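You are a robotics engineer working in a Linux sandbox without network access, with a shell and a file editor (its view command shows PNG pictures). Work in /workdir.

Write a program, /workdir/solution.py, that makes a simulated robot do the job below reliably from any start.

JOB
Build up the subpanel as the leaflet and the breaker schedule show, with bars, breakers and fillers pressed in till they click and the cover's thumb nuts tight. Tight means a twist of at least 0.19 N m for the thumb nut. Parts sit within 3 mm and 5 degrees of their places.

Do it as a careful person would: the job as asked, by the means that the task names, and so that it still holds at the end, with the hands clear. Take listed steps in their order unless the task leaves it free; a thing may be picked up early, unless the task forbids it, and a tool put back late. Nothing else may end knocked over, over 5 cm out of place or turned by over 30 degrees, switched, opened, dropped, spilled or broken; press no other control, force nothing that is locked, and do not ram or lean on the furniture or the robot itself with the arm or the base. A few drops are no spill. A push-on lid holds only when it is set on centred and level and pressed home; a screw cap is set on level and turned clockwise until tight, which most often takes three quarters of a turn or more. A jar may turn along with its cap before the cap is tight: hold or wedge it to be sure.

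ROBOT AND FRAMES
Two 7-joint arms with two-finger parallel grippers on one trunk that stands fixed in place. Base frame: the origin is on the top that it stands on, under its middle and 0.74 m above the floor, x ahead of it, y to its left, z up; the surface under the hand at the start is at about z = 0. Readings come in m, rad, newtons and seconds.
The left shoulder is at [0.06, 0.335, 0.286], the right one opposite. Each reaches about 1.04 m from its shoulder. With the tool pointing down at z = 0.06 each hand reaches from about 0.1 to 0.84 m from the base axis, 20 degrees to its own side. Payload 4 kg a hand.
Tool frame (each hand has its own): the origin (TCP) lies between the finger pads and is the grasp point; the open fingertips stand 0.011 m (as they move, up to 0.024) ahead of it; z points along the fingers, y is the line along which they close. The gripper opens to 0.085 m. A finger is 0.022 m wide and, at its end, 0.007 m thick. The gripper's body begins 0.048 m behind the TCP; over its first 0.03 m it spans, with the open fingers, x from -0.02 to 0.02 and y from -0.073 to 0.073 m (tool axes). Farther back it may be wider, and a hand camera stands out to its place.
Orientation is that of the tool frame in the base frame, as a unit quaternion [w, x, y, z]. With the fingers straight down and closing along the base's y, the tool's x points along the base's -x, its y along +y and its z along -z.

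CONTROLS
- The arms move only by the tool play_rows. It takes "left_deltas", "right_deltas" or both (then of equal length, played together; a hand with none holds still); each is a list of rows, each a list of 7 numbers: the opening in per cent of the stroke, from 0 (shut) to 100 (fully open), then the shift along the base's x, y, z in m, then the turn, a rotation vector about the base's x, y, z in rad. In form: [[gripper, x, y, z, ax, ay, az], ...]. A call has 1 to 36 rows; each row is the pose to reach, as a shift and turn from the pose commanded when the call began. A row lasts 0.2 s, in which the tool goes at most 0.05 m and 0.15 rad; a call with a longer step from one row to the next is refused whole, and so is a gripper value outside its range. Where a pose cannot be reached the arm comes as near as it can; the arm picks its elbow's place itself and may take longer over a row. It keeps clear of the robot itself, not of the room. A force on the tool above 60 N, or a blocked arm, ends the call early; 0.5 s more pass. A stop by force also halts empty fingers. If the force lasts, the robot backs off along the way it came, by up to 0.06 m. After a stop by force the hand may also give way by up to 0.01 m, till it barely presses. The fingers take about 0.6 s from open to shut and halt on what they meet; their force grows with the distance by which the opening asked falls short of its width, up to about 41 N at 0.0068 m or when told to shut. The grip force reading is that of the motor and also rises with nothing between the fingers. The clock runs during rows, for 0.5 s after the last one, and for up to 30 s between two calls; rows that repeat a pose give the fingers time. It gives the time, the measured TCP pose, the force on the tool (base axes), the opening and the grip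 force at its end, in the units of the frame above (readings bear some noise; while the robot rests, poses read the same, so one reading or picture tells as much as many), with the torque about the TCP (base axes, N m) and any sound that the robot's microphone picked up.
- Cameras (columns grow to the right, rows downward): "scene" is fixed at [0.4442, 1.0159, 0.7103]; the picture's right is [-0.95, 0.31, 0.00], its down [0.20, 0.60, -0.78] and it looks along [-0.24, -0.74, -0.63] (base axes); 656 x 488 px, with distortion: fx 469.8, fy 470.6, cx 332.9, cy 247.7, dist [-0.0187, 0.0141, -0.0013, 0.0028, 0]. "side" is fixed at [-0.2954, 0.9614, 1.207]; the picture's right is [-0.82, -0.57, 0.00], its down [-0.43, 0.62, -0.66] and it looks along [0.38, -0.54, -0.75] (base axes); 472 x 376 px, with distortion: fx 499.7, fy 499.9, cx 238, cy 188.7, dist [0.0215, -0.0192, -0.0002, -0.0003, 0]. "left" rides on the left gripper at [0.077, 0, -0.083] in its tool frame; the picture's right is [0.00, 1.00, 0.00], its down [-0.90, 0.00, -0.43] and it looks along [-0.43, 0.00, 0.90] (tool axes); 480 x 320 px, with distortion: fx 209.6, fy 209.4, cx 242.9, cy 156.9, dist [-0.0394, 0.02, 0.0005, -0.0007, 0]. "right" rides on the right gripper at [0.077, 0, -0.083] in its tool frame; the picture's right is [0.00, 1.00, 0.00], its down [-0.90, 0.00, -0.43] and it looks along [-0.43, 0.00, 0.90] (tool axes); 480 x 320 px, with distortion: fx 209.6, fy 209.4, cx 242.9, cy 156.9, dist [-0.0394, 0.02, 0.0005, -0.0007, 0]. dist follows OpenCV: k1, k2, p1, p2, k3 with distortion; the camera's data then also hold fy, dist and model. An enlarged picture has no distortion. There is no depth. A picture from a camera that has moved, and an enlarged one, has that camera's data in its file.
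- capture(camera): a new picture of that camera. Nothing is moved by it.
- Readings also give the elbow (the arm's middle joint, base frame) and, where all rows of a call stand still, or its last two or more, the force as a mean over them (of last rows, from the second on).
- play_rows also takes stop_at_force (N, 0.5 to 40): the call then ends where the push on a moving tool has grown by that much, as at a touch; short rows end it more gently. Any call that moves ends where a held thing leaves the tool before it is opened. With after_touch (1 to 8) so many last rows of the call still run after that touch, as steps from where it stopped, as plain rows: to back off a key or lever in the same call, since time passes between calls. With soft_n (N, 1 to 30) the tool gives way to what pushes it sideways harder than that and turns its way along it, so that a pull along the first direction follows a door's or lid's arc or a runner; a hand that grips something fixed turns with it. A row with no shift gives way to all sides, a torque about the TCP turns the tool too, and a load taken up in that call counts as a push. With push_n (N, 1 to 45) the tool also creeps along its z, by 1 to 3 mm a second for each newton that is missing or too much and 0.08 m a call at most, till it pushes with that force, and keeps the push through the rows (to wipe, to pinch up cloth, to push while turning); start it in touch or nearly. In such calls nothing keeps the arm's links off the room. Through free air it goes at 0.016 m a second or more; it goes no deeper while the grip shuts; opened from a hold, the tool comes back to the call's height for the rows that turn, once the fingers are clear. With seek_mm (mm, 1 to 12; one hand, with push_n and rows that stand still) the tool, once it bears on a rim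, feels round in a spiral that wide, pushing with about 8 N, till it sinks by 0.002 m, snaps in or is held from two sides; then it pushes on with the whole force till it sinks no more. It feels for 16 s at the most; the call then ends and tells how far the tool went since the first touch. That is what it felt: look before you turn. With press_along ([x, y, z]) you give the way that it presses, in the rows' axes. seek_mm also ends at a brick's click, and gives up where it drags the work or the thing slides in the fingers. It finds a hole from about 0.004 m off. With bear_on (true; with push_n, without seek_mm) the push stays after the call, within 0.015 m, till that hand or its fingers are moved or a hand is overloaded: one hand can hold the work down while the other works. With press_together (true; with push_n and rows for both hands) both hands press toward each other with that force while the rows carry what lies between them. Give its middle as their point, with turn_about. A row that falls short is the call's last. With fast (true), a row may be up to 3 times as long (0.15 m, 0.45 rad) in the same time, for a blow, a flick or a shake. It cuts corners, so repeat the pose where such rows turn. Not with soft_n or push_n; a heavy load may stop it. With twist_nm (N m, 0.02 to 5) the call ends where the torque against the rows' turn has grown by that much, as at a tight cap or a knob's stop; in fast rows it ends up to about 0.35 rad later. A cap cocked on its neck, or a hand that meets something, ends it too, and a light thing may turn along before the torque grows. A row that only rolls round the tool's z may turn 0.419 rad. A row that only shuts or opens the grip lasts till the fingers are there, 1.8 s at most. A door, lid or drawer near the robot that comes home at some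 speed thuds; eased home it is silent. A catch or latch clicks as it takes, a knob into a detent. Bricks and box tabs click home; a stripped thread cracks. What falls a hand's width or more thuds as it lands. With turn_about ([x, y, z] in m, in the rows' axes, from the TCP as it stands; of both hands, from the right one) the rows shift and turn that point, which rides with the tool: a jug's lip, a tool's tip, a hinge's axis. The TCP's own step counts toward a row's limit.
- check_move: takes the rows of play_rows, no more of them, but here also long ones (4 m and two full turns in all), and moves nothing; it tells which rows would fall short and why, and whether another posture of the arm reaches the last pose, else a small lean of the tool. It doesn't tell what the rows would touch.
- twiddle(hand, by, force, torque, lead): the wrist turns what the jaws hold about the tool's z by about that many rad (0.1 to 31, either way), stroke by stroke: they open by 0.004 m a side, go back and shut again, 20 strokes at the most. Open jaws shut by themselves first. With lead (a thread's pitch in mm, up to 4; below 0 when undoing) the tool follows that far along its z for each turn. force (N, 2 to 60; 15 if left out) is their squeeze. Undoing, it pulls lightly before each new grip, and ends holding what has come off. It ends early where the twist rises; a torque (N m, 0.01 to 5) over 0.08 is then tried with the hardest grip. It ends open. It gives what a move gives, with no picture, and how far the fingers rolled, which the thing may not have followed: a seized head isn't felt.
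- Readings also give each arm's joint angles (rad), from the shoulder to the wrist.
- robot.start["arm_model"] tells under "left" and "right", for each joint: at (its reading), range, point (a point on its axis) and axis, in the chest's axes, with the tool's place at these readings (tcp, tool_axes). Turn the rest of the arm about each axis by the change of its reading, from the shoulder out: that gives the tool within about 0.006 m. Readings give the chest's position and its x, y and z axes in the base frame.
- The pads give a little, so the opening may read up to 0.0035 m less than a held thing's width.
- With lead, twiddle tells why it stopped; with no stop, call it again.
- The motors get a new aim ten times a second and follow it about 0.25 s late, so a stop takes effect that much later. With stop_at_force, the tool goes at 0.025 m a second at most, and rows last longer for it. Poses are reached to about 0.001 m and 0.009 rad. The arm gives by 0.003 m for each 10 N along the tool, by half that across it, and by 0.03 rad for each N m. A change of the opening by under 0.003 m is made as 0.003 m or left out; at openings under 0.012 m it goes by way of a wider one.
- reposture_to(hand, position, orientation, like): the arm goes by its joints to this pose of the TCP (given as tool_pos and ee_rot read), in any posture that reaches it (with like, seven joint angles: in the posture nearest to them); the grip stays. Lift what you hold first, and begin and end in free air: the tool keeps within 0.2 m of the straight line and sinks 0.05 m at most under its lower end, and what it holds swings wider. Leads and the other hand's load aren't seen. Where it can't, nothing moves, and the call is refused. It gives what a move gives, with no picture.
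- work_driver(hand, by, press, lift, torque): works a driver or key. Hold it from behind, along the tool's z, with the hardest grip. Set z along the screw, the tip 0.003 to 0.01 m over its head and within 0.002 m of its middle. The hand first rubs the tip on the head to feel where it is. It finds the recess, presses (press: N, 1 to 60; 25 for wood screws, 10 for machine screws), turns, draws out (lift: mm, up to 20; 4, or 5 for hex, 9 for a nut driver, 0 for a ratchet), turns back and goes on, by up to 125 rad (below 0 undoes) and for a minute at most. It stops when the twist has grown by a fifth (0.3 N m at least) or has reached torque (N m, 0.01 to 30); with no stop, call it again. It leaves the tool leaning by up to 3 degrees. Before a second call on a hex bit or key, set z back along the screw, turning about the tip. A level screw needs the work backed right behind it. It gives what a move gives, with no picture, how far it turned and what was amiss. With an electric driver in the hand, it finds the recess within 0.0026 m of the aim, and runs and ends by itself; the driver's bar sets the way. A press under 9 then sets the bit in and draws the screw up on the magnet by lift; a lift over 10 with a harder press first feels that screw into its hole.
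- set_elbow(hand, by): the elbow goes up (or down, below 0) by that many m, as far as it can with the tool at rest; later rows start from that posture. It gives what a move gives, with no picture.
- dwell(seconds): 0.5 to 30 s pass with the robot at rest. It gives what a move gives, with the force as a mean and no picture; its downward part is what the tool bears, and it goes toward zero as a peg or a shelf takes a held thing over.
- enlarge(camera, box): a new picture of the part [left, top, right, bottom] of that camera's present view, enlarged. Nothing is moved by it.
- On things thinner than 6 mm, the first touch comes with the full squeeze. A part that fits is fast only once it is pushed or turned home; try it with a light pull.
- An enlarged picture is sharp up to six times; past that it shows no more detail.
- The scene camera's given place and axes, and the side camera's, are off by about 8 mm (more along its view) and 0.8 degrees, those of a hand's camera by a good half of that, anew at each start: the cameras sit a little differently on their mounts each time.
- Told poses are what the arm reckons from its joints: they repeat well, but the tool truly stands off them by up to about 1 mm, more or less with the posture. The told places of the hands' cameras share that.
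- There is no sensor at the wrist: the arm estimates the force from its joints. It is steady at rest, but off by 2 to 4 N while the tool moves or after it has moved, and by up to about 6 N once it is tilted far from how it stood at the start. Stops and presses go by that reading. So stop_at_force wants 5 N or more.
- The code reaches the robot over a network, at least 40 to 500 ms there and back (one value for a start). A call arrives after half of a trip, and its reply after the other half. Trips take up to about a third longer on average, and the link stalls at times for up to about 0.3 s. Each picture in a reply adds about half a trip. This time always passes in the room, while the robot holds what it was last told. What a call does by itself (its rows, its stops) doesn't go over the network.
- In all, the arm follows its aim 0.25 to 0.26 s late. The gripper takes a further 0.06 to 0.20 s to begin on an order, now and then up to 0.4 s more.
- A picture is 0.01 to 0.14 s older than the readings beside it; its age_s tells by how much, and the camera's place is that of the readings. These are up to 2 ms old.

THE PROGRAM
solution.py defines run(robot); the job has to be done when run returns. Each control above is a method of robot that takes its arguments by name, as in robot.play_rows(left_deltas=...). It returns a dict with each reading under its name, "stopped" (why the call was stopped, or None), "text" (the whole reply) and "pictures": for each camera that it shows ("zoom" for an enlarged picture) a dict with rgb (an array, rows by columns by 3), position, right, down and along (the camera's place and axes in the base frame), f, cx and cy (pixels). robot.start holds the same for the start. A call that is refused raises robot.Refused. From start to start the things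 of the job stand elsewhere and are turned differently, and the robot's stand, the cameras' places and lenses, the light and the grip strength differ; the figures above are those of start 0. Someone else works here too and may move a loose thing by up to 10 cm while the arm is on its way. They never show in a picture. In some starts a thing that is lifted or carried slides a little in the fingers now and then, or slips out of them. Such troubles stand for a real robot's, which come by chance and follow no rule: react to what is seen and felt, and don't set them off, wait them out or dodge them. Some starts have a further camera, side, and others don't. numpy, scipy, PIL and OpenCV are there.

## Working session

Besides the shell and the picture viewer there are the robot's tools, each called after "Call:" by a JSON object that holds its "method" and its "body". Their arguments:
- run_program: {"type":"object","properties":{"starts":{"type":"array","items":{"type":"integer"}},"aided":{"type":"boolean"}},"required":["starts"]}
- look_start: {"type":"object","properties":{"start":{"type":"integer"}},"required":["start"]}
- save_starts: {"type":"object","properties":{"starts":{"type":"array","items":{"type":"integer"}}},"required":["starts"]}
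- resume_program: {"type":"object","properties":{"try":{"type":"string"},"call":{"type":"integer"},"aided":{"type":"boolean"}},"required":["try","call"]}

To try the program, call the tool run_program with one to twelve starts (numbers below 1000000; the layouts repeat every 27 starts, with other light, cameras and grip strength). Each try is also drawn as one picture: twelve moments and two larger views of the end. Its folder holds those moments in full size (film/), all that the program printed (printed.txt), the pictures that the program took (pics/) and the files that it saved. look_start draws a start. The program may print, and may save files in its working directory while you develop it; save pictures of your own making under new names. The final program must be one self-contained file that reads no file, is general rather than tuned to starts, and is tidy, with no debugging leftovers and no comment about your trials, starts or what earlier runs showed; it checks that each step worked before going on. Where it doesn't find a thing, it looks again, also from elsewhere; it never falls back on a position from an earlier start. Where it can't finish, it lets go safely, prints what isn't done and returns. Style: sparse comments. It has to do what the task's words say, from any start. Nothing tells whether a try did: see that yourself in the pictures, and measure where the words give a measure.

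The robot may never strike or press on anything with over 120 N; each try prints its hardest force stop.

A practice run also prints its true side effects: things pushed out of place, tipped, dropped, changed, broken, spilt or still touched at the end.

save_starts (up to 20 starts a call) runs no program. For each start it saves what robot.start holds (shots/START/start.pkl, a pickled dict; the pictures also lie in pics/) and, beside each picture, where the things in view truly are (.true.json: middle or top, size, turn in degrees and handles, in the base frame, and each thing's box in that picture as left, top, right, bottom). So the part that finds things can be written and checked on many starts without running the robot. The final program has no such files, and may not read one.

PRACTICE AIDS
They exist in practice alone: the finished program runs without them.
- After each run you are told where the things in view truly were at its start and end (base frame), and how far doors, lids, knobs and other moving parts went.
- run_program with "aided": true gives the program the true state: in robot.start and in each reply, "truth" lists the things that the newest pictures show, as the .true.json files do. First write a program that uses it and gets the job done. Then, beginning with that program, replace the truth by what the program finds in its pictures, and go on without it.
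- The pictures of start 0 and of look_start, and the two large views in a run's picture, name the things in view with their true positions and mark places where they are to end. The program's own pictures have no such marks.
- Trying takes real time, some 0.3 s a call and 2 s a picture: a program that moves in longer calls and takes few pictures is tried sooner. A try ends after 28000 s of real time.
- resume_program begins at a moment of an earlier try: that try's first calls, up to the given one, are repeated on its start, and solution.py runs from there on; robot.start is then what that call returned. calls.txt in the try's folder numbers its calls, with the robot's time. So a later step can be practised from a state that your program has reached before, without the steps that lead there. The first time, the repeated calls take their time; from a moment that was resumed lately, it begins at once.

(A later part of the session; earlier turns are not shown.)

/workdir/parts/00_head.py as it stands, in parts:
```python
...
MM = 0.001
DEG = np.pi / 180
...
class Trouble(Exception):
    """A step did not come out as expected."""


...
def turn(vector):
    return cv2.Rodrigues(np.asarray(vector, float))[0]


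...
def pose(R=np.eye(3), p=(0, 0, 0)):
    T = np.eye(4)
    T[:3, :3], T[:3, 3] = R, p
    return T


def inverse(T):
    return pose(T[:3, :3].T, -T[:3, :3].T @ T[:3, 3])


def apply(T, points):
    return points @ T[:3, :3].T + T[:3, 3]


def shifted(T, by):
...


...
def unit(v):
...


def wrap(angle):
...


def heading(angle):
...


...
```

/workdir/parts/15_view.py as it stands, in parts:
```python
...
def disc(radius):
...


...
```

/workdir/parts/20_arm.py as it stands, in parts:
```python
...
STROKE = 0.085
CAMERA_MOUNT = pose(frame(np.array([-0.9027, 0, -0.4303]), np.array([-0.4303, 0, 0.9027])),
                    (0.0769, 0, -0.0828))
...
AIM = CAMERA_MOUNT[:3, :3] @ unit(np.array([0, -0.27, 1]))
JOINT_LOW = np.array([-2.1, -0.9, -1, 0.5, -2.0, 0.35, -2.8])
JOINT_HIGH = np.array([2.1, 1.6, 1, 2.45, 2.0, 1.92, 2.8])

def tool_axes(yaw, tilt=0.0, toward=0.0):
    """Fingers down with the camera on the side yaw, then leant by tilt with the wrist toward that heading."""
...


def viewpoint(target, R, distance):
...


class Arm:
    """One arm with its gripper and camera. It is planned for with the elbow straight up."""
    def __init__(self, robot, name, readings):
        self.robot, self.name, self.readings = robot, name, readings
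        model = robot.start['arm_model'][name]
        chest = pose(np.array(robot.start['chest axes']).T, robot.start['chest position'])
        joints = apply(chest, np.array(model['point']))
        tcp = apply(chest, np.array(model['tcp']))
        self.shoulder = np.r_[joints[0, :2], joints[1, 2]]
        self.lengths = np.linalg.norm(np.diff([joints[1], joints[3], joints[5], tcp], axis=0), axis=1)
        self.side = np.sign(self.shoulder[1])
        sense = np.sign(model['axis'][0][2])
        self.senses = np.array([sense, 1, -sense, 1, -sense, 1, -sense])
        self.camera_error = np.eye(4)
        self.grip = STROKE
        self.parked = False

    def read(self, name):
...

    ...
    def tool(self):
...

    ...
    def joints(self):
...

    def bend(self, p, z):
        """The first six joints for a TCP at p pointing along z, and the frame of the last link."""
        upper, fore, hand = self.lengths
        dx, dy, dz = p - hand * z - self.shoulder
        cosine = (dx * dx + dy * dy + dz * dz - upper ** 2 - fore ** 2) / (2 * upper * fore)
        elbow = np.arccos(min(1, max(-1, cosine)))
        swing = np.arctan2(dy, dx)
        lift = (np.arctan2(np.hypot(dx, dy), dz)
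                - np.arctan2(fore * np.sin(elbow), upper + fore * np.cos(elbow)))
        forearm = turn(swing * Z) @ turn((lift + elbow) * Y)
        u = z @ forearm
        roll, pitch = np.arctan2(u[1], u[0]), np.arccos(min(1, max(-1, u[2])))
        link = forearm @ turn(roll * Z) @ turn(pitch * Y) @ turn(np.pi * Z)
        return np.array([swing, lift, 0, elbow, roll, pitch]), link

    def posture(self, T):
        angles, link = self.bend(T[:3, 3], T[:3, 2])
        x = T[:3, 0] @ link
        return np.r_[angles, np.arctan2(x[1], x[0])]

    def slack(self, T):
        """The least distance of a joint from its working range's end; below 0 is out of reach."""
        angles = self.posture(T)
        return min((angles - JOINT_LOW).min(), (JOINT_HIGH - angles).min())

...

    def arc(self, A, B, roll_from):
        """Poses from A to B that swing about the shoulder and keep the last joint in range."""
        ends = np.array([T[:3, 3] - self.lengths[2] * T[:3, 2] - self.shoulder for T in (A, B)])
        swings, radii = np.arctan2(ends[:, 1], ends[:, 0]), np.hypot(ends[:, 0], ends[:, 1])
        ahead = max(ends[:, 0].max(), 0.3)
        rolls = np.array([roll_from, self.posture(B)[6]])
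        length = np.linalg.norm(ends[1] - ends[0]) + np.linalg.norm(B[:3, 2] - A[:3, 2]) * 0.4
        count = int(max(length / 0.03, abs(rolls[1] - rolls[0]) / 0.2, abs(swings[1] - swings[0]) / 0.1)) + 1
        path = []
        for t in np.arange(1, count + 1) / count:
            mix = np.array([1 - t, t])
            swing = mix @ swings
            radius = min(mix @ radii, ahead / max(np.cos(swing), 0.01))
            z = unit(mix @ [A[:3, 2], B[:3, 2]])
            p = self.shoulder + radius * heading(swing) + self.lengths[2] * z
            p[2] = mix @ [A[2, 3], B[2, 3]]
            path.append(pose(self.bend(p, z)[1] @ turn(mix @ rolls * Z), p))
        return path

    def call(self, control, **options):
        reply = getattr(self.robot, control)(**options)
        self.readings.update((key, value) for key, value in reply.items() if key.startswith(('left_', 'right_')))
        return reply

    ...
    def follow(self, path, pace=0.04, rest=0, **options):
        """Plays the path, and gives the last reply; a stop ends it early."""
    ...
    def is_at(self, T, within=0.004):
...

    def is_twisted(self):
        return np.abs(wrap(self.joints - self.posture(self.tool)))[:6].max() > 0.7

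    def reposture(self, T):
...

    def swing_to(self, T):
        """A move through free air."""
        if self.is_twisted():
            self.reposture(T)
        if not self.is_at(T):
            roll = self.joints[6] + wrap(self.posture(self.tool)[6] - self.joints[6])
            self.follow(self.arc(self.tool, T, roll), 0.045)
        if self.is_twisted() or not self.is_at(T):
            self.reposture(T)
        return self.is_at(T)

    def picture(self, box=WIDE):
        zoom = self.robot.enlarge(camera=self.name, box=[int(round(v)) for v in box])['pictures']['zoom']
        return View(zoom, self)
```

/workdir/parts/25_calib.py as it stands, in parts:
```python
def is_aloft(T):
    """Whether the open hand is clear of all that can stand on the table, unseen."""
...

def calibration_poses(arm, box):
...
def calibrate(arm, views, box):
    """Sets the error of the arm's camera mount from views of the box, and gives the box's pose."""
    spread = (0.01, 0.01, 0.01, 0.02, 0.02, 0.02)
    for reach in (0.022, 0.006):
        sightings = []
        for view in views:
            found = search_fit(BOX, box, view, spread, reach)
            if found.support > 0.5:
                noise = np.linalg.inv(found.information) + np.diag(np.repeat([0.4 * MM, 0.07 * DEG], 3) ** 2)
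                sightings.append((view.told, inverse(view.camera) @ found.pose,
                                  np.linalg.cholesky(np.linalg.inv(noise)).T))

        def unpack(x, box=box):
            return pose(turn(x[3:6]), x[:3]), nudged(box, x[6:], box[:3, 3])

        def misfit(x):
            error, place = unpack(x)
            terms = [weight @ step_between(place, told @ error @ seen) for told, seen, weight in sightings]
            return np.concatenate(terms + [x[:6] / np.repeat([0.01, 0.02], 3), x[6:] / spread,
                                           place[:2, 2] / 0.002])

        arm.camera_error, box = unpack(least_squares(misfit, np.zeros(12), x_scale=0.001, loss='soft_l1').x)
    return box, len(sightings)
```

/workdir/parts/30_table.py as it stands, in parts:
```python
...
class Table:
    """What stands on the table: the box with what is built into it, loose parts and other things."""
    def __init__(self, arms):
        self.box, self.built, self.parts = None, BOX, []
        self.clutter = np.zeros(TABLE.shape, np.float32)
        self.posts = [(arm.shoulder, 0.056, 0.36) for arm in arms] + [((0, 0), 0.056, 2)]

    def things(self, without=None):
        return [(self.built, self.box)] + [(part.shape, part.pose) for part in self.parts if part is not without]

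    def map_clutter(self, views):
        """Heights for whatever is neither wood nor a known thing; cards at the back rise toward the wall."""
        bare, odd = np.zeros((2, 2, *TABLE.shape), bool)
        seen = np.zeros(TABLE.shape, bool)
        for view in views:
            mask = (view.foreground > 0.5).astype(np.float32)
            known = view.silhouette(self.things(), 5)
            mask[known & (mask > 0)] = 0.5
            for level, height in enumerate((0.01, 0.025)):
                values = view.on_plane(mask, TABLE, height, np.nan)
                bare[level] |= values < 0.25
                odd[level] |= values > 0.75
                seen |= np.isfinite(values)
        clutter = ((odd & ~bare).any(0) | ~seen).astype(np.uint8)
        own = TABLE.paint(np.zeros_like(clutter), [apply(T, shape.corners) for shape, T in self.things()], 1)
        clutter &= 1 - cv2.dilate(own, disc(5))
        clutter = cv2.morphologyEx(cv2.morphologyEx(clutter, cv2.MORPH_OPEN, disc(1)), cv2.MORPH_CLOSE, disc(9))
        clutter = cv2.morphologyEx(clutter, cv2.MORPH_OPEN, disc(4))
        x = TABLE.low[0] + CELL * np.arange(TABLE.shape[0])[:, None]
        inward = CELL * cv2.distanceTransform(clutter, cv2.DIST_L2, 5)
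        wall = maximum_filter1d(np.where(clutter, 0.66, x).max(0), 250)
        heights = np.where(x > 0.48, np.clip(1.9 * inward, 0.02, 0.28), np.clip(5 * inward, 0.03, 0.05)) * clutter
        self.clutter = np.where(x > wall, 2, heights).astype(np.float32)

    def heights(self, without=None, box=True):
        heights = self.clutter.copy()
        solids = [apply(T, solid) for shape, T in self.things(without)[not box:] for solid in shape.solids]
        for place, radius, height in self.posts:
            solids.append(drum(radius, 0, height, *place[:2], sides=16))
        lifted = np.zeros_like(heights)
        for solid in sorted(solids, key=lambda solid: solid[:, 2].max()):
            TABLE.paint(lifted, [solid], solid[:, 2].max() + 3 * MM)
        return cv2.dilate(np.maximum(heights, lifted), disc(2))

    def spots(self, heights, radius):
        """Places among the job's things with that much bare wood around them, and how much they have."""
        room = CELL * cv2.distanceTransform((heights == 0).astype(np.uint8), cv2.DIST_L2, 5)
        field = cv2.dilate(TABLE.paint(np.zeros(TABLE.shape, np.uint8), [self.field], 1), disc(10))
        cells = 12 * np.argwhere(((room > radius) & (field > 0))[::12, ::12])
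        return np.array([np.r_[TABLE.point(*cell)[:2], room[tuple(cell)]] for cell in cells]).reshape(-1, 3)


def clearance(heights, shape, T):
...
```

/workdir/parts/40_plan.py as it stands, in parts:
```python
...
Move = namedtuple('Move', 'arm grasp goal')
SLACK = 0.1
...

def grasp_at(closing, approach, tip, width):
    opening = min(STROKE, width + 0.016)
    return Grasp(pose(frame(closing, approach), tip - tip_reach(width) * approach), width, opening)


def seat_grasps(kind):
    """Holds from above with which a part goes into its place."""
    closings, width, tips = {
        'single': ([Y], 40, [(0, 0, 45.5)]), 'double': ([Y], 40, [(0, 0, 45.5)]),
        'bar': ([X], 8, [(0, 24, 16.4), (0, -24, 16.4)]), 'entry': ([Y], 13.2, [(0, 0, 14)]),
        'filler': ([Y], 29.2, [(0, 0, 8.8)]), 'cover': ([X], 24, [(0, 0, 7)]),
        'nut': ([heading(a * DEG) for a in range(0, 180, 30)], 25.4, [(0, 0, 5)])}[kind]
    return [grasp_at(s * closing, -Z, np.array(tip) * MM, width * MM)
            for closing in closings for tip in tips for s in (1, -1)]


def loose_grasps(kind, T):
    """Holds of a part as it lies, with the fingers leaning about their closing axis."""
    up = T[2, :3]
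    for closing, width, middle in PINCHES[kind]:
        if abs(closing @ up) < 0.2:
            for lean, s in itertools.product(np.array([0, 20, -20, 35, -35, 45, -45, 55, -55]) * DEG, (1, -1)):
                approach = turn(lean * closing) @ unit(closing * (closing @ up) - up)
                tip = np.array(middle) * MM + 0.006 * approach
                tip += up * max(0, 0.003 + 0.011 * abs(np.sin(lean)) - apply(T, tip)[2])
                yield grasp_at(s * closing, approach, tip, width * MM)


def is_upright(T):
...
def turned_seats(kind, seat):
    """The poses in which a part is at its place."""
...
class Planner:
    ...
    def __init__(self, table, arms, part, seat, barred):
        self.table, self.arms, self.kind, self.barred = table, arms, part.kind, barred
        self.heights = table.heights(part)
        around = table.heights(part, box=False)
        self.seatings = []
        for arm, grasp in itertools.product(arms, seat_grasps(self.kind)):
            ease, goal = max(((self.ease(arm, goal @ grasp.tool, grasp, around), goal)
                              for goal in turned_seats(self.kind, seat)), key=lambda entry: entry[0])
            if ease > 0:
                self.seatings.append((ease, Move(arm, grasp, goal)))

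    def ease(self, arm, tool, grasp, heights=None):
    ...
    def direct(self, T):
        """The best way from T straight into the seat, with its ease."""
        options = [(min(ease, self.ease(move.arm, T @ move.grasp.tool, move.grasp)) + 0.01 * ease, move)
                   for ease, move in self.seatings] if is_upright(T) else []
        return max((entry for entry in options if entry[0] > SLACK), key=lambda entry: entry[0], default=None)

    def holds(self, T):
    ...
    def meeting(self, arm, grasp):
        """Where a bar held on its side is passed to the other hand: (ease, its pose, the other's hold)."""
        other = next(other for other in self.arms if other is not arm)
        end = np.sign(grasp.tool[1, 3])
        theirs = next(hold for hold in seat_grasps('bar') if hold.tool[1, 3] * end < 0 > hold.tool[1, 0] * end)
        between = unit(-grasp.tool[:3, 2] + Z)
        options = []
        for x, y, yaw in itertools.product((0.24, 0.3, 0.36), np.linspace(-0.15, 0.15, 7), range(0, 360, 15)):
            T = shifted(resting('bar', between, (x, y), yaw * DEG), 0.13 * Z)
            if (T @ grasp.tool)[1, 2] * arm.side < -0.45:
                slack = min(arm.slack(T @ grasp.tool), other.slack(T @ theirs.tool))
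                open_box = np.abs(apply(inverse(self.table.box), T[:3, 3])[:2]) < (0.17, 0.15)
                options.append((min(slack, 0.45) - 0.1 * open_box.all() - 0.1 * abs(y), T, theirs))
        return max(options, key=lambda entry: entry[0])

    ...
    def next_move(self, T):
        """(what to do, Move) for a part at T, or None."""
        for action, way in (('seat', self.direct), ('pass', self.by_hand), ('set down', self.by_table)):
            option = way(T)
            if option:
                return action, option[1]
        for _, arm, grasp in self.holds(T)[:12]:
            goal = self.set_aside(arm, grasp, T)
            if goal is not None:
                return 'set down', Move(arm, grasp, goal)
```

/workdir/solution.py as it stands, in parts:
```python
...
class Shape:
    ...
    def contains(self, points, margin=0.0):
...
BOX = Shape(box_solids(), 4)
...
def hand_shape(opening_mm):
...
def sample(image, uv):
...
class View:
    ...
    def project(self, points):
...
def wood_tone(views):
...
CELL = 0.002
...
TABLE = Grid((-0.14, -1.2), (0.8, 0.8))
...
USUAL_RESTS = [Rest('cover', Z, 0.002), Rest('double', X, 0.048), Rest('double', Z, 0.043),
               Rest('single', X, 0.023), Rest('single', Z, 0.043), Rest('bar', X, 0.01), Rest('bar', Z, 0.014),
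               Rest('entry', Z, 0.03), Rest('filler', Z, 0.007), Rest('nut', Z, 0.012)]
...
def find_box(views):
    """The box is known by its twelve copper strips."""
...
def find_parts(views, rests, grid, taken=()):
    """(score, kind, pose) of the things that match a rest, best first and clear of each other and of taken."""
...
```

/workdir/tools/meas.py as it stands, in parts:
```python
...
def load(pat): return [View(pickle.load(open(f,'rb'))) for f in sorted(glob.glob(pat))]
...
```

View /workdir/v/a.png

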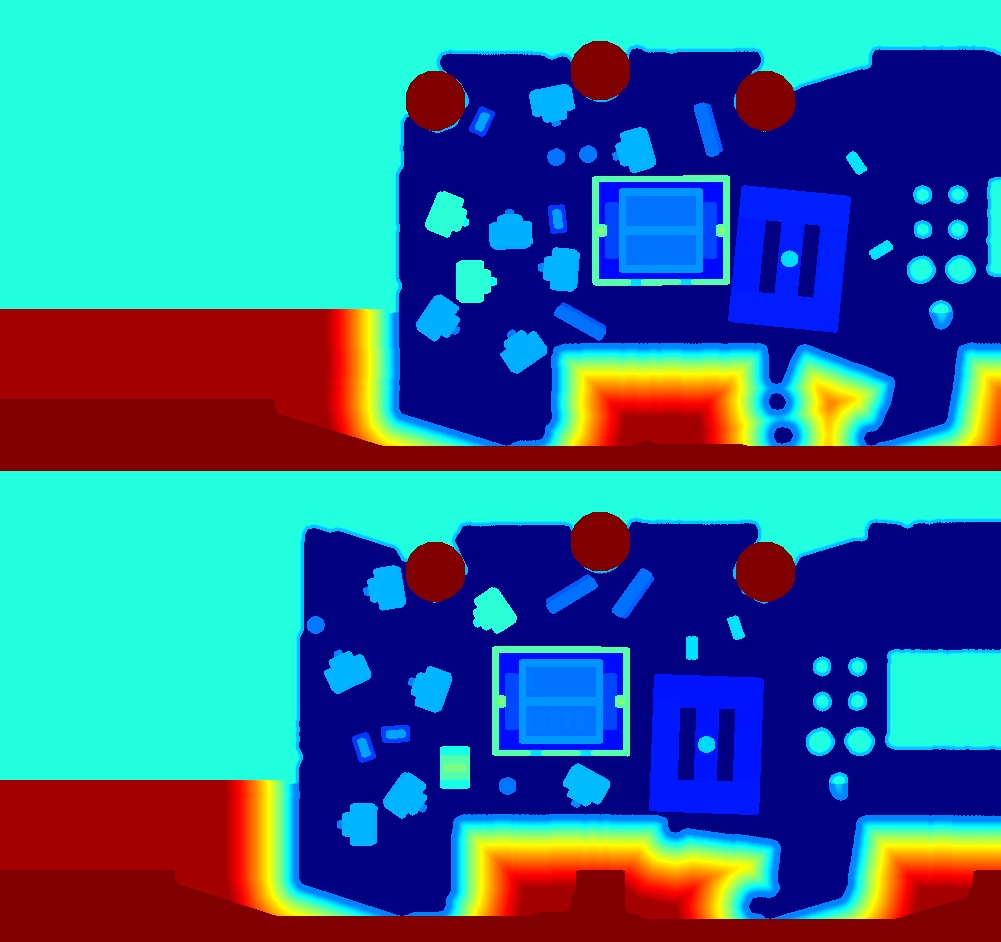

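```bash
cd /workdir; python3 - <<'E'
s=open('parts/20_arm.py').read()
s=s.replace("JOINT_LOW = np.array([-2.1, -0.9, -1, 0.5, -2.0, 0.35, -2.8])","JOINT_LOW = np.array([-2.1, -0.9, -1, 0.4, -2.0, 0.05, -2.9])").replace("JOINT_HIGH = np.array([2.1, 1.6, 1, 2.45, 2.0, 1.92, 2.8])","JOINT_HIGH = np.array([2.1, 1.6, 1, 2.53, 2.0, 1.98, 2.9])")
s=s.replace("link = forearm @ turn(roll * Z) @ turn(pitch * Y) @ turn(np.pi * Z)","link = forearm @ turn(roll * Z) @ turn(pitch * Y) @ turn((np.pi - roll) * Z)")
s=s.replace("return np.r_[angles, np.arctan2(x[1], x[0])]","return np.r_[angles, wrap(np.arctan2(x[1], x[0]) - angles[4])]")
s=s.replace('''"""The first six joints for a TCP at p pointing along z, and the frame of the last link."""''','''"""The first six joints for a TCP at p pointing along z, and the tool's axes with the wrist untwisted."""''')
s=s.replace("def arc(self, A, B, roll_from):","def arc(self, A, B):")
s=s.replace("rolls = np.array([roll_from, self.posture(B)[6]])","""rolls = np.array([self.posture(T)[[4, 6]].sum() for T in (A, B)])
        twist = self.joints[[4, 6]].sum()
        rolls[0] = twist + wrap(rolls[0] - twist)""")
s=s.replace('''            roll = self.joints[6] + wrap(self.posture(self.tool)[6] - self.joints[6])
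            self.follow(self.arc(self.tool, T, roll), 0.045)''','''            self.follow(self.arc(self.tool, T), 0.045)''')
s=s.replace("return np.abs(wrap(self.joints - self.posture(self.tool)))[:6].max() > 0.7","return np.abs(wrap(self.joints - self.posture(self.tool)))[:4].max() > 0.7 or self.joints[5] < -0.2")
open('parts/20_arm.py','w').write(s)
s=open('parts/30_table.py').read()
i=s.index("        inward = CELL"); j=s.index("    def heights(")
s=s[:i]+'''        front = np.maximum.accumulate(np.where(clutter, -1, x), 0)
        heights = np.where(front > 0.45, np.clip(1.9 * (x - front), 0.01, 0.28), 0.04) * clutter
        wall = np.maximum(maximum_filter1d(front[-1], 250), 0.66)
        self.clutter = np.where(x > wall, 2, heights).astype(np.float32)

'''+s[j:]
open('parts/30_table.py','w').write(s)
E
sed -i 's/part.pose=P.set_upright(other,g,tb.box\[:3,3\])\[1\]; txt+=.d./u=P.set_upright(other,g,tb.box[:3,3])\n                if u is None: txt+="FAILUP"; break\n                part.pose=u[1]; txt+="d"/' src/t4.py; python3 src/t4.py runs/010_start*
```

```text
Still running in the background as job /tmp/bash_jobs.1000/01441fcc5905 (pid 2399).
```

```bash
cd /workdir; kill -- -$(cat /tmp/bash_jobs.1000/01441fcc5905/pid); cat /tmp/bash_jobs.1000/01441fcc5905/stdout; ls runs/010*/parts.pkl; timeout 100 python3 -u src/t4.py runs/010_start[01]
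```

```text
runs/010_start0/parts.pkl
runs/010_start1/parts.pkl
runs/010_start2/parts.pkl
_start0 0 8 ca:LdLs ca:Ls ne:Rps gr:Lps 60:LdLs 15:LdLs 20:LdLs 10:LdLs 20:RdLdRs 30:RdRs 15:LdLs 20:RdRs co:Ls fi:LdLs fi:Rs th:Rs th:Ls
_start1 0 8 ca:Rs ca:Rs ne:Rps gr:Lps 60:LdLdLs 15:RdRs 20:RdRdRs 10:RdRs 20:RdRs 30:Rs 15:RdRs 20:LdLdLs co:Rs fi:Rs fi:Rs th:Rs th:LdLs
```

```bash
cd /workdir; python3 - <<'E'
s=open('parts/20_arm.py').read()
s=s.replace('''        angles = self.posture(T)
        return min((angles - JOINT_LOW).min(), (JOINT_HIGH - angles).min())''','''        angles = self.posture(T)
        return min((angles - JOINT_LOW).min(), ((JOINT_HIGH - angles) * (1, 1, 1, 3, 1, 1, 1)).min())''')
s=s.replace('''        self.camera_error = np.eye(4)
        self.grip = STROKE
        self.parked = False
''','''        lens = robot.start['pictures'][name]
        self.focal, self.middle = lens['f'], np.array([lens['cx'], lens['cy']])
        self.camera_error, self.wood, self.box = np.eye(4), None, None
        self.grip, self.parked, self.load = STROKE, False, None
''')
s=s.replace('''        return View(zoom, self)
''','''        return View(zoom, self)

    def close_up(self, shape, T, margin):
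        local = apply(inverse(self.tool @ CAMERA_MOUNT @ self.camera_error) @ T, shape.corners)
        uv = self.middle + self.focal * local[:, :2] / np.maximum(local[:, 2:], 0.02)
        uv = np.clip(uv, 0, (480, 320))
        size = np.ptp(uv, axis=0) + 2 * margin * self.focal / max(0.05, local[:, 2].mean())
        half = np.clip(max(size[0], 1.5 * size[1]), 96, 480) * np.array([1 / 2, 1 / 3])
        middle = np.clip((uv.min(0) + uv.max(0)) / 2, half, (480, 320) - half)
        return self.picture(np.r_[middle - half, middle + half])
''')
open('parts/20_arm.py','w').write(s)
s=open('parts/40_plan.py').read()
i=s.index('def seat_grasps'); j=s.index('def loose_grasps')
s=s[:i]+'''def seat_grasps(kind):
    """Holds from above with which a part goes into its place; they lean only where an arm needs it."""
    closings, width, tips, leans = SEAT_HOLDS[kind]
    for closing, tip, lean, s in itertools.product(closings, tips, {*leans, *(-lean for lean in leans)}, (1, -1)):
        lean *= DEG
        yield grasp_at(s * closing, turn(lean * closing) @ -Z, (tip + 11 * abs(np.sin(lean)) * Z) * MM, width * MM)


'''+s[j:]
s=s.replace('''

def grasp_at''','''
# Closing axes, width, fingertip places (mm) and leans (degrees) of the ways to hold a part for seating it.
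SEAT_HOLDS = {'single': ([Y], 40, [(0, 0, 45.5)], (0, 12, 24, 36)),
              'double': ([Y], 40, [(0, 0, 45.5)], (0, 12, 24, 36)),
              'bar': ([X], 8, [(0, 24, 16.4), (0, -24, 16.4)], (0, 10)),
              'entry': ([Y], 13.2, [(0, 0, 14)], (0,)),
              'filler': ([Y], 29.2, [(0, 0, 8.8)], (0, 12, 24, 36)),
              'cover': ([X], 24, [(0, 0, 7)], (0, 12, 24)),
              'nut': ([heading(a * DEG) for a in range(0, 180, 30)], 25.4, [(0, 0, 5)], (0,))}


def grasp_at''',1)
s=s.replace('''            ease, goal = max(((self.ease(arm, goal @ grasp.tool, grasp, around), goal)
                              for goal in turned_seats(self.kind, seat)), key=lambda entry: entry[0])
            if ease > 0:
                self.seatings.append((ease, Move(arm, grasp, goal)))
''','''            options = [(self.ease(arm, goal @ grasp.tool, grasp, around), goal) for goal in turned_seats(self.kind, seat)]
            for ease, goal in sorted(options, key=lambda entry: -entry[0]):
                if ease > 0 and table.admits(hand_shape(round(grasp.width / MM) + 3), goal @ grasp.tool):
                    self.seatings.append((min(ease, 0.5) * grasp.tool[2, 2] ** 4, Move(arm, grasp, goal)))
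                    break
        best = max((ease for ease, _ in self.seatings), default=0)
        self.seatings = [entry for entry in self.seatings if entry[0] > 0.7 * best]
''')
s=s.replace('''        options = [(min(ease, self.ease(move.arm, T @ move.grasp.tool, move.grasp)) + 0.01 * ease, move)
                   for ease, move in self.seatings] if is_upright(T) else []
        return max((entry for entry in options if entry[0] > SLACK), key=lambda entry: entry[0], default=None)
''','''        options = [(self.ease(move.arm, T @ move.grasp.tool, move.grasp), ease, move)
                   for ease, move in self.seatings] if is_upright(T) else []
        best = max((entry for entry in options if entry[0] > 0), key=lambda entry: entry[0] + 4 * entry[1], default=None)
        return best and best[::2]
''')
s=s.replace("hold.tool[1, 3] * end < 0 > hold.tool[1, 0] * end)","hold.tool[2, 2] == -1 and hold.tool[1, 3] * end < 0 > hold.tool[1, 0] * end)")
s=s.replace('''        """(what to do, Move) for a part at T, or None."""
''','''        """(what to do, Move) for a part at T, or None."""
        if not self.seatings:
            return None
''')
open('parts/40_plan.py','w').write(s)
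s=open('parts/30_table.py').read()
s=s.replace('''    def spots(''','''    def admits(self, shape, T):
        """Whether the shape at T keeps clear of the box and of what is in it."""
        local = inverse(self.box) @ T
        points = apply(local, shape.points)
        near = apply(inverse(local), self.built.points[self.built.points[:, 2] > 0.03])
        near = near[np.abs(near[:, :2]).max(1) < 0.06]
        return not (self.built.contains(points[points[:, 2] < 0.09]).any() or shape.contains(near).any())

    def spots(''')
open('parts/30_table.py','w').write(s)
E
cat > parts/50_hands.py <<'E'
# ---------------------------------------------------------------- moving about and looking

class Cell:
    """Both arms at the table."""

    def __init__(self, robot):
        readings = dict(robot.start)
        self.arms = [Arm(robot, name, readings) for name in ('left', 'right')]
        self.table = Table(self.arms)
        self.needed = Counter(name for name, _ in STEPS)
        self.barred = []

    def other(self, arm):
        return self.arms[arm is self.arms[0]]

    def move(self, arm, path, pace=0.045, **options):
        reply = arm.follow(path, pace, **options)
        self.check_load(arm)
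        return reply

    def check_load(self, arm):
        if arm.load and arm.opening < arm.load.width - 0.0045:
            load, arm.load = arm.load, None
            raise Trouble(f'the {load.part.name} slipped out of the fingers', apply(arm.tool @ load.pose, np.zeros(3)))

    def lowest_gap(self, arm, path, heights):
        hand = hand_shape(round(arm.grip / MM) if arm.load is None else round(arm.load.width / MM))
        bodies = [(hand, np.eye(4))] + ([(arm.load.part.shape, arm.load.pose)] if arm.load else [])
        return min(clearance(heights, shape, T @ place) for T in path for shape, place in bodies)

    def route(self, arm, goal):
        """Up, across above all that stands in the way, and down to goal."""
        start, heights = arm.tool, cv2.dilate(self.table.heights(), disc(4))
        swing = np.mean([arm.posture(T)[0] for T in (start, goal)])
        for detour, rise in itertools.product((None, 0.4, 0.3), np.arange(0, 0.21, 0.03)):
            level = min(start[2, 3], goal[2, 3]) + rise
            stops = [shifted(T, max(0, level - T[2, 3]) * Z) for T in (start, goal)]
            if detour:
                stops.insert(1, pose(tool_axes(swing + np.pi), arm.shoulder * (1, 1, 0) + detour * heading(swing)
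                                     + max(level, 0.2) * Z))
            across = arm.arc(stops)
            if self.lowest_gap(arm, stops[:1] + across, heights) > 0.012:
                return stops[:1] + across + [goal]
        stops = [shifted(T, max(0, 0.25 - T[2, 3]) * Z) for T in (start, goal)]
        return stops[:1] + arm.arc(stops) + [goal]

    def travel(self, arm, goal, alone=True):
        if alone:
            self.park(self.other(arm))
        path = self.route(arm, goal)
        if arm.is_twisted():
            self.move(arm, [shifted(arm.tool, max(0, 0.24 - arm.tool[2, 3]) * Z)])
            arm.reposture(shifted(goal, max(0, 0.24 - goal[2, 3]) * Z))
            path = [goal]
        self.move(arm, path)
        if arm.is_twisted() or not arm.is_at(goal):
            self.move(arm, [shifted(arm.tool, max(0, 0.24 - arm.tool[2, 3]) * Z)])
            arm.reposture(shifted(goal, max(0, 0.24 - goal[2, 3]) * Z))
            self.move(arm, [goal])
        return arm.is_at(goal)

    def park(self, arm):
        if not arm.parked:
            place = arm.shoulder * (1, 1, 0) + 0.36 * heading(arm.side * 80 * DEG) + 0.3 * Z
            poses = [pose(tool_axes(yaw * DEG), place) for yaw in range(0, 360, 30)]
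            roll = np.clip(arm.posture(arm.tool)[6], -1.5, 1.5)
            self.travel(arm, min(poses, key=lambda T: abs(arm.posture(T)[6] - roll)), alone=False)
            arm.parked = True

    def look(self, arm, target, yaw, distance=0.42):
        """A wide view of target with the camera on the side yaw, or None where the arm cannot take one."""
        for tilt in np.arange(0, 45, 8) * DEG:
            poses = [viewpoint(target, tool_axes(yaw, tilt, toward * DEG), distance) for toward in range(0, 360, 30)]
            poses = [T for T in poses if arm.slack(T) > 0.2 and np.hypot(*(T[:3, 3] - arm.shoulder)[:2]) > 0.24]
            for T in sorted(poses, key=lambda T: -arm.slack(T)):
                if is_aloft(T):
                    return arm.picture() if self.travel(arm, T) else None

    def survey(self, twist=0.0):
        """Views of the whole table, each arm its own side up to the table's end."""
        views = []
        for arm, ys in zip(self.arms, (np.arange(0, 0.7, 0.2), np.arange(-0.2, -1.1, -0.2))):
            arm.grip, own, covered = STROKE, [], []
            for y in ys:
                own.append(self.look(arm, np.array([0.11, y, 0]), twist - arm.side * 90 * DEG))
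                covered.append(y)
                if own[-1]:
                    arm.wood = wood_tone(own[-1:]) if arm.wood is None else arm.wood
                    beyond = np.array([(x, y + arm.side * 0.1, 0) for x in np.linspace(0, 0.3, 30)])
                    if sample(own[-1].foreground, own[-1].project(beyond)).mean() > 0.95:
                        break
            own += [self.look(arm, np.array([0.46, y, 0]), twist + arm.side * 90 * DEG) for y in covered[::-1]]
            own = [view for view in own if view]
            arm.wood = wood_tone(own)
            views += own
        return views

    def get_bearings(self):
        for arm in self.arms:
            x, _, z = arm.tool[:3, 3]
            arm.follow([shifted(arm.tool, (min(0, 0.43 - x), 0, 0.33 - z))])
        views = self.survey()
        found = find_box(views)
        if found is None or found.support < 0.5:
            views += self.survey(45 * DEG)
            found = find_box(views)
        if found is None or found.support < 0.5:
            raise Trouble('the box was not found')
        self.table.box = found.pose
        for arm in self.arms[::-1]:
            shots = [arm.picture() for T in calibration_poses(arm, found.pose) if self.travel(arm, T)]
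            arm.box = calibrate(arm, shots, found.pose)
        self.table.box = min(self.arms, key=lambda arm: np.linalg.norm(arm.shoulder - arm.box[:3, 3])).box
        self.table.parts = find_parts(views, USUAL_RESTS, TABLE, self.table.things(), self.needed)
        self.table.field = np.vstack([apply(T, shape.corners) for shape, T in self.table.things()])
        self.table.map_clutter(views)
E
python3 - <<'E'
s=open('/workdir/parts/20_arm.py').read()
i=s.index("    def arc("); j=s.index("    def call(")
s=s[:i]+'''    def arc(self, stops):
        """Poses through the stops that swing about the shoulder and keep the last joint in range."""
        wrists = np.array([T[:3, 3] - self.lengths[2] * T[:3, 2] - self.shoulder for T in stops])
        swings, radii = np.arctan2(wrists[:, 1], wrists[:, 0]), np.hypot(wrists[:, 0], wrists[:, 1])
        nodes = np.c_[swings, radii, [T[2, 3] for T in stops], [T[:3, 2] for T in stops]]
        ahead = max(wrists[:, 0].max(), 0.3)
        first, last = (self.posture(T)[[4, 6]].sum() for T in (stops[0], stops[-1]))
        twist = self.joints[[4, 6]].sum()
        first = twist + wrap(first - twist)
        lengths = np.linalg.norm(np.diff(nodes, axis=0) * (0.5, 1, 1, 0.4, 0.4, 0.4), axis=1) + 1e-4
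        marks = np.r_[0, np.cumsum(lengths)] / lengths.sum()
        path = []
        for t in np.linspace(0, 1, int(max(lengths.sum() / 0.025, abs(last - first) / 0.2)) + 2)[1:]:
            swing, radius, height, *z = (np.interp(t, marks, column) for column in nodes.T)
            z = unit(np.array(z))
            p = self.shoulder + min(radius, ahead / max(np.cos(swing), 0.01)) * heading(swing) + self.lengths[2] * z
            p[2] = height
            path.append(pose(self.bend(p, z)[1] @ turn((first + t * (last - first)) * Z), p))
        return path

'''+s[j:]
i=s.index("    def swing_to("); j=s.index("    def picture(")
s=s[:i]+s[j:]
open('/workdir/parts/20_arm.py','w').write(s)
s=open('/workdir/parts/25_calib.py').read()
s=s.replace("return box, len(sightings)","return box")
open('/workdir/parts/25_calib.py','w').write(s)
s=open('/workdir/parts/30_table.py').read()
s=s.replace("return [(self.built, self.box)] + [","return [(self.built, self.box)] * (self.box is not None) + [")
s=s.replace("self.box, self.built, self.parts = None, BOX, []","self.box, self.built, self.parts, self.field = None, BOX, [], None")
open('/workdir/parts/30_table.py','w').write(s)
s=open('/workdir/parts/00_head.py').read()
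s=s.replace('''    """A step did not come out as expected."""
''','''    """A step did not come out as expected; place tells where to look again."""

    def __init__(self, what, place=None):
        super().__init__(what)
        self.place = place
''')
open('/workdir/parts/00_head.py','w').write(s)
E
cat > src/dev_head.py <<'E'


import pickle, time as _time, os as _os
np.set_printoptions(precision=2, suppress=True, linewidth=200)
class Recorder:
    def __init__(s, robot):
        s._r=robot; s.start=robot.start; s.Refused=robot.Refused; s.log=[]; s.truth=robot.start.get('truth'); s.t_robot=0
        pickle.dump(robot.start,open('start.pkl','wb'))
    def __getattr__(s,name):
        if name.startswith('_'): raise AttributeError(name)
        def f(**k):
            t=_time.time()
            try: r=getattr(s._r,name)(**k)
            except s.Refused as e:
                s.log.append((name,k,str(e))); raise
            s.t_robot+=_time.time()-t
            if r.get('truth'): s.truth=r['truth']
            d=dict(r); d['pictures']={c:{a:b for a,b in p.items() if a!='rgb'} for c,p in r.get('pictures',{}).items()}; d['dt']=_time.time()-t
            s.log.append((name,k,d)); return r
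        return f
    def dump(s): pickle.dump(s.log,open('log.pkl','wb'))
VIEWS=[]
_View=View
class View(_View):
    def __init__(s,z,a):
        _View.__init__(s,z,a); s.d=dict(z,hand=a.name,tool=a.tool,opening=a.opening,call=len(a.robot.log)); VIEWS.append(s.d)
E
cat > src/e5.py <<'E'
def run(robot):
    robot=Recorder(robot); c=Cell(robot); t=_time.time()
    _s=c.survey
    def sv(*a):
        v=_s(*a); pickle.dump([x.d for x in v],open('views.pkl','wb')); return v
    c.survey=sv
    try: c.get_bearings()
    finally: robot.dump()
    pickle.dump({a.name:(a.camera_error,a.box) for a in c.arms},open('out.pkl','wb'))
    pickle.dump([(p.kind,p.name,p.pose,p.score) for p in c.table.parts],open('parts.pkl','wb'))
    print((c.table.box[:3,3]*1000).round(),dict(c.needed-Counter(p.name for p in c.table.parts)),round(min(p.score for p in c.table.parts),2),sum(l[0]=='reposture_to' for l in robot.log),round(_time.time()-t),round(robot.t_robot))
E
cat > mk.sh <<'E'
#!/bin/bash
cd /workdir; for f in parts/*.py; do cat $f; echo; echo; done > solution.py; for f in "$@"; do cat $f >> solution.py; done; python3 -m py_compile solution.py; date
E
chmod +x mk.sh; ./mk.sh src/dev_head.py src/e5.py
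```

```text
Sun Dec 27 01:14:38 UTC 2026
```

Call:
{"method": "run_program", "body": {"starts": [0,3], "aided": true}}

```text
start 0: the program ran to its end; ended at 164 s after 71 calls; force stops 0; side effects: none; picture: runs/011_start0/film.png
truly, at the start (base frame, m): cable entry middle [0.186, 0.512, 0.017], turned 34.0 degrees; cable entry middle [0.36, 0.561, 0.017], turned -59.0 degrees; subpanel cover middle [0.378, 0.378, 0.016], turned 174.0 degrees; double breaker middle [0.291, -0.302, 0.025], turned -112.0 degrees; single breaker middle [0.317, -0.181, 0.012], turned 3.0 degrees; single breaker middle [0.163, 0.063, 0.012], turned 106.0 degrees; single breaker middle [0.397, -0.086, 0.012], turned 85.0 degrees; single breaker middle [0.5, -0.319, 0.012], turned -124.0 degrees; double breaker middle [0.421, -0.249, 0.025], turned -90.0 degrees; single breaker middle [0.072, -0.096, 0.012], turned -169.0 degrees; single breaker middle [0.554, -0.161, 0.012], turned 35.0 degrees; neutral bar middle [0.119, 0.215, 0.007], turned 105.0 degrees; ground bar middle [0.501, -0.04, 0.007], turned 150.0 degrees; filler plate middle [0.101, -0.238, 0.012], turned 63.0 degrees; thumb nut middle [0.168, -0.025, 0.008], turned -75.0 degrees; filler plate middle [0.297, -0.087, 0.012], turned 96.0 degrees
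truly, at the end (base frame, m): cable entry middle [0.186, 0.512, 0.017], turned 34.0 degrees; cable entry middle [0.36, 0.561, 0.017], turned -59.0 degrees; subpanel cover middle [0.378, 0.378, 0.016], turned 174.0 degrees; double breaker middle [0.291, -0.302, 0.025], turned -112.0 degrees; single breaker middle [0.317, -0.181, 0.012], turned 3.0 degrees; single breaker middle [0.163, 0.063, 0.012], turned 106.0 degrees; single breaker middle [0.397, -0.086, 0.012], turned 85.0 degrees; single breaker middle [0.5, -0.319, 0.012], turned -124.0 degrees; double breaker middle [0.421, -0.249, 0.025], turned -90.0 degrees; single breaker middle [0.072, -0.096, 0.012], turned -169.0 degrees; single breaker middle [0.554, -0.161, 0.012], turned 35.0 degrees; neutral bar middle [0.119, 0.215, 0.007], turned 105.0 degrees; ground bar middle [0.501, -0.04, 0.007], turned 150.0 degrees; filler plate middle [0.101, -0.238, 0.012], turned 63.0 degrees; thumb nut middle [0.168, -0.025, 0.008], turned -75.0 degrees; filler plate middle [0.297, -0.087, 0.012], turned 96.0 degrees
[319. 120.   1.] {} 1.36 6 107 46

start 3: the program ran to its end; ended at 141 s after 80 calls; force stops 0; side effects: none; picture: runs/011_start3/film.png
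truly, at the start (base frame, m): cable entry middle [0.249, 0.039, 0.017], turned 7.0 degrees; cable entry middle [0.394, 0.007, 0.017], turned -35.0 degrees; subpanel cover middle [0.353, -0.16, 0.016], turned -180.0 degrees; double breaker middle [0.236, -0.775, 0.025], turned -171.0 degrees; single breaker middle [0.349, -0.787, 0.012], turned 5.0 degrees; single breaker middle [0.097, -0.668, 0.012], turned 136.0 degrees; single breaker middle [0.006, -0.848, 0.012], turned 171.0 degrees; single breaker middle [0.081, -0.472, 0.012], turned 87.0 degrees; double breaker middle [0.213, -0.662, 0.025], turned -54.0 degrees; single breaker middle [0.44, -0.548, 0.012], turned 122.0 degrees; single breaker middle [0.446, -0.325, 0.012], turned 5.0 degrees; neutral bar middle [0.039, -0.138, 0.007], turned 11.0 degrees; ground bar middle [0.353, -0.641, 0.007], turned 105.0 degrees; filler plate middle [0.452, -0.849, 0.012], turned 71.0 degrees; thumb nut middle [0.038, -0.769, 0.008], turned -37.0 degrees; filler plate middle [0.272, -0.867, 0.012], turned -118.0 degrees
truly, at the end (base frame, m): cable entry middle [0.249, 0.039, 0.017], turned 7.0 degrees; cable entry middle [0.394, 0.007, 0.017], turned -35.0 degrees; subpanel cover middle [0.353, -0.16, 0.016], turned -180.0 degrees; double breaker middle [0.236, -0.775, 0.025], turned -171.0 degrees; single breaker middle [0.349, -0.787, 0.012], turned 5.0 degrees; single breaker middle [0.097, -0.668, 0.012], turned 136.0 degrees; single breaker middle [0.006, -0.848, 0.012], turned 171.0 degrees; single breaker middle [0.081, -0.472, 0.012], turned 87.0 degrees; double breaker middle [0.213, -0.662, 0.025], turned -54.0 degrees; single breaker middle [0.44, -0.548, 0.012], turned 122.0 degrees; single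 breaker middle [0.446, -0.325, 0.012], turned 5.0 degrees; neutral bar middle [0.039, -0.138, 0.007], turned 11.0 degrees; ground bar middle [0.353, -0.641, 0.007], turned 105.0 degrees; filler plate middle [0.452, -0.849, 0.012], turned 71.0 degrees; thumb nut middle [0.038, -0.769, 0.008], turned -37.0 degrees; filler plate middle [0.272, -0.867, 0.012], turned -118.0 degrees
[ 270. -430.   -0.] {} 1.13 5 147 45
```

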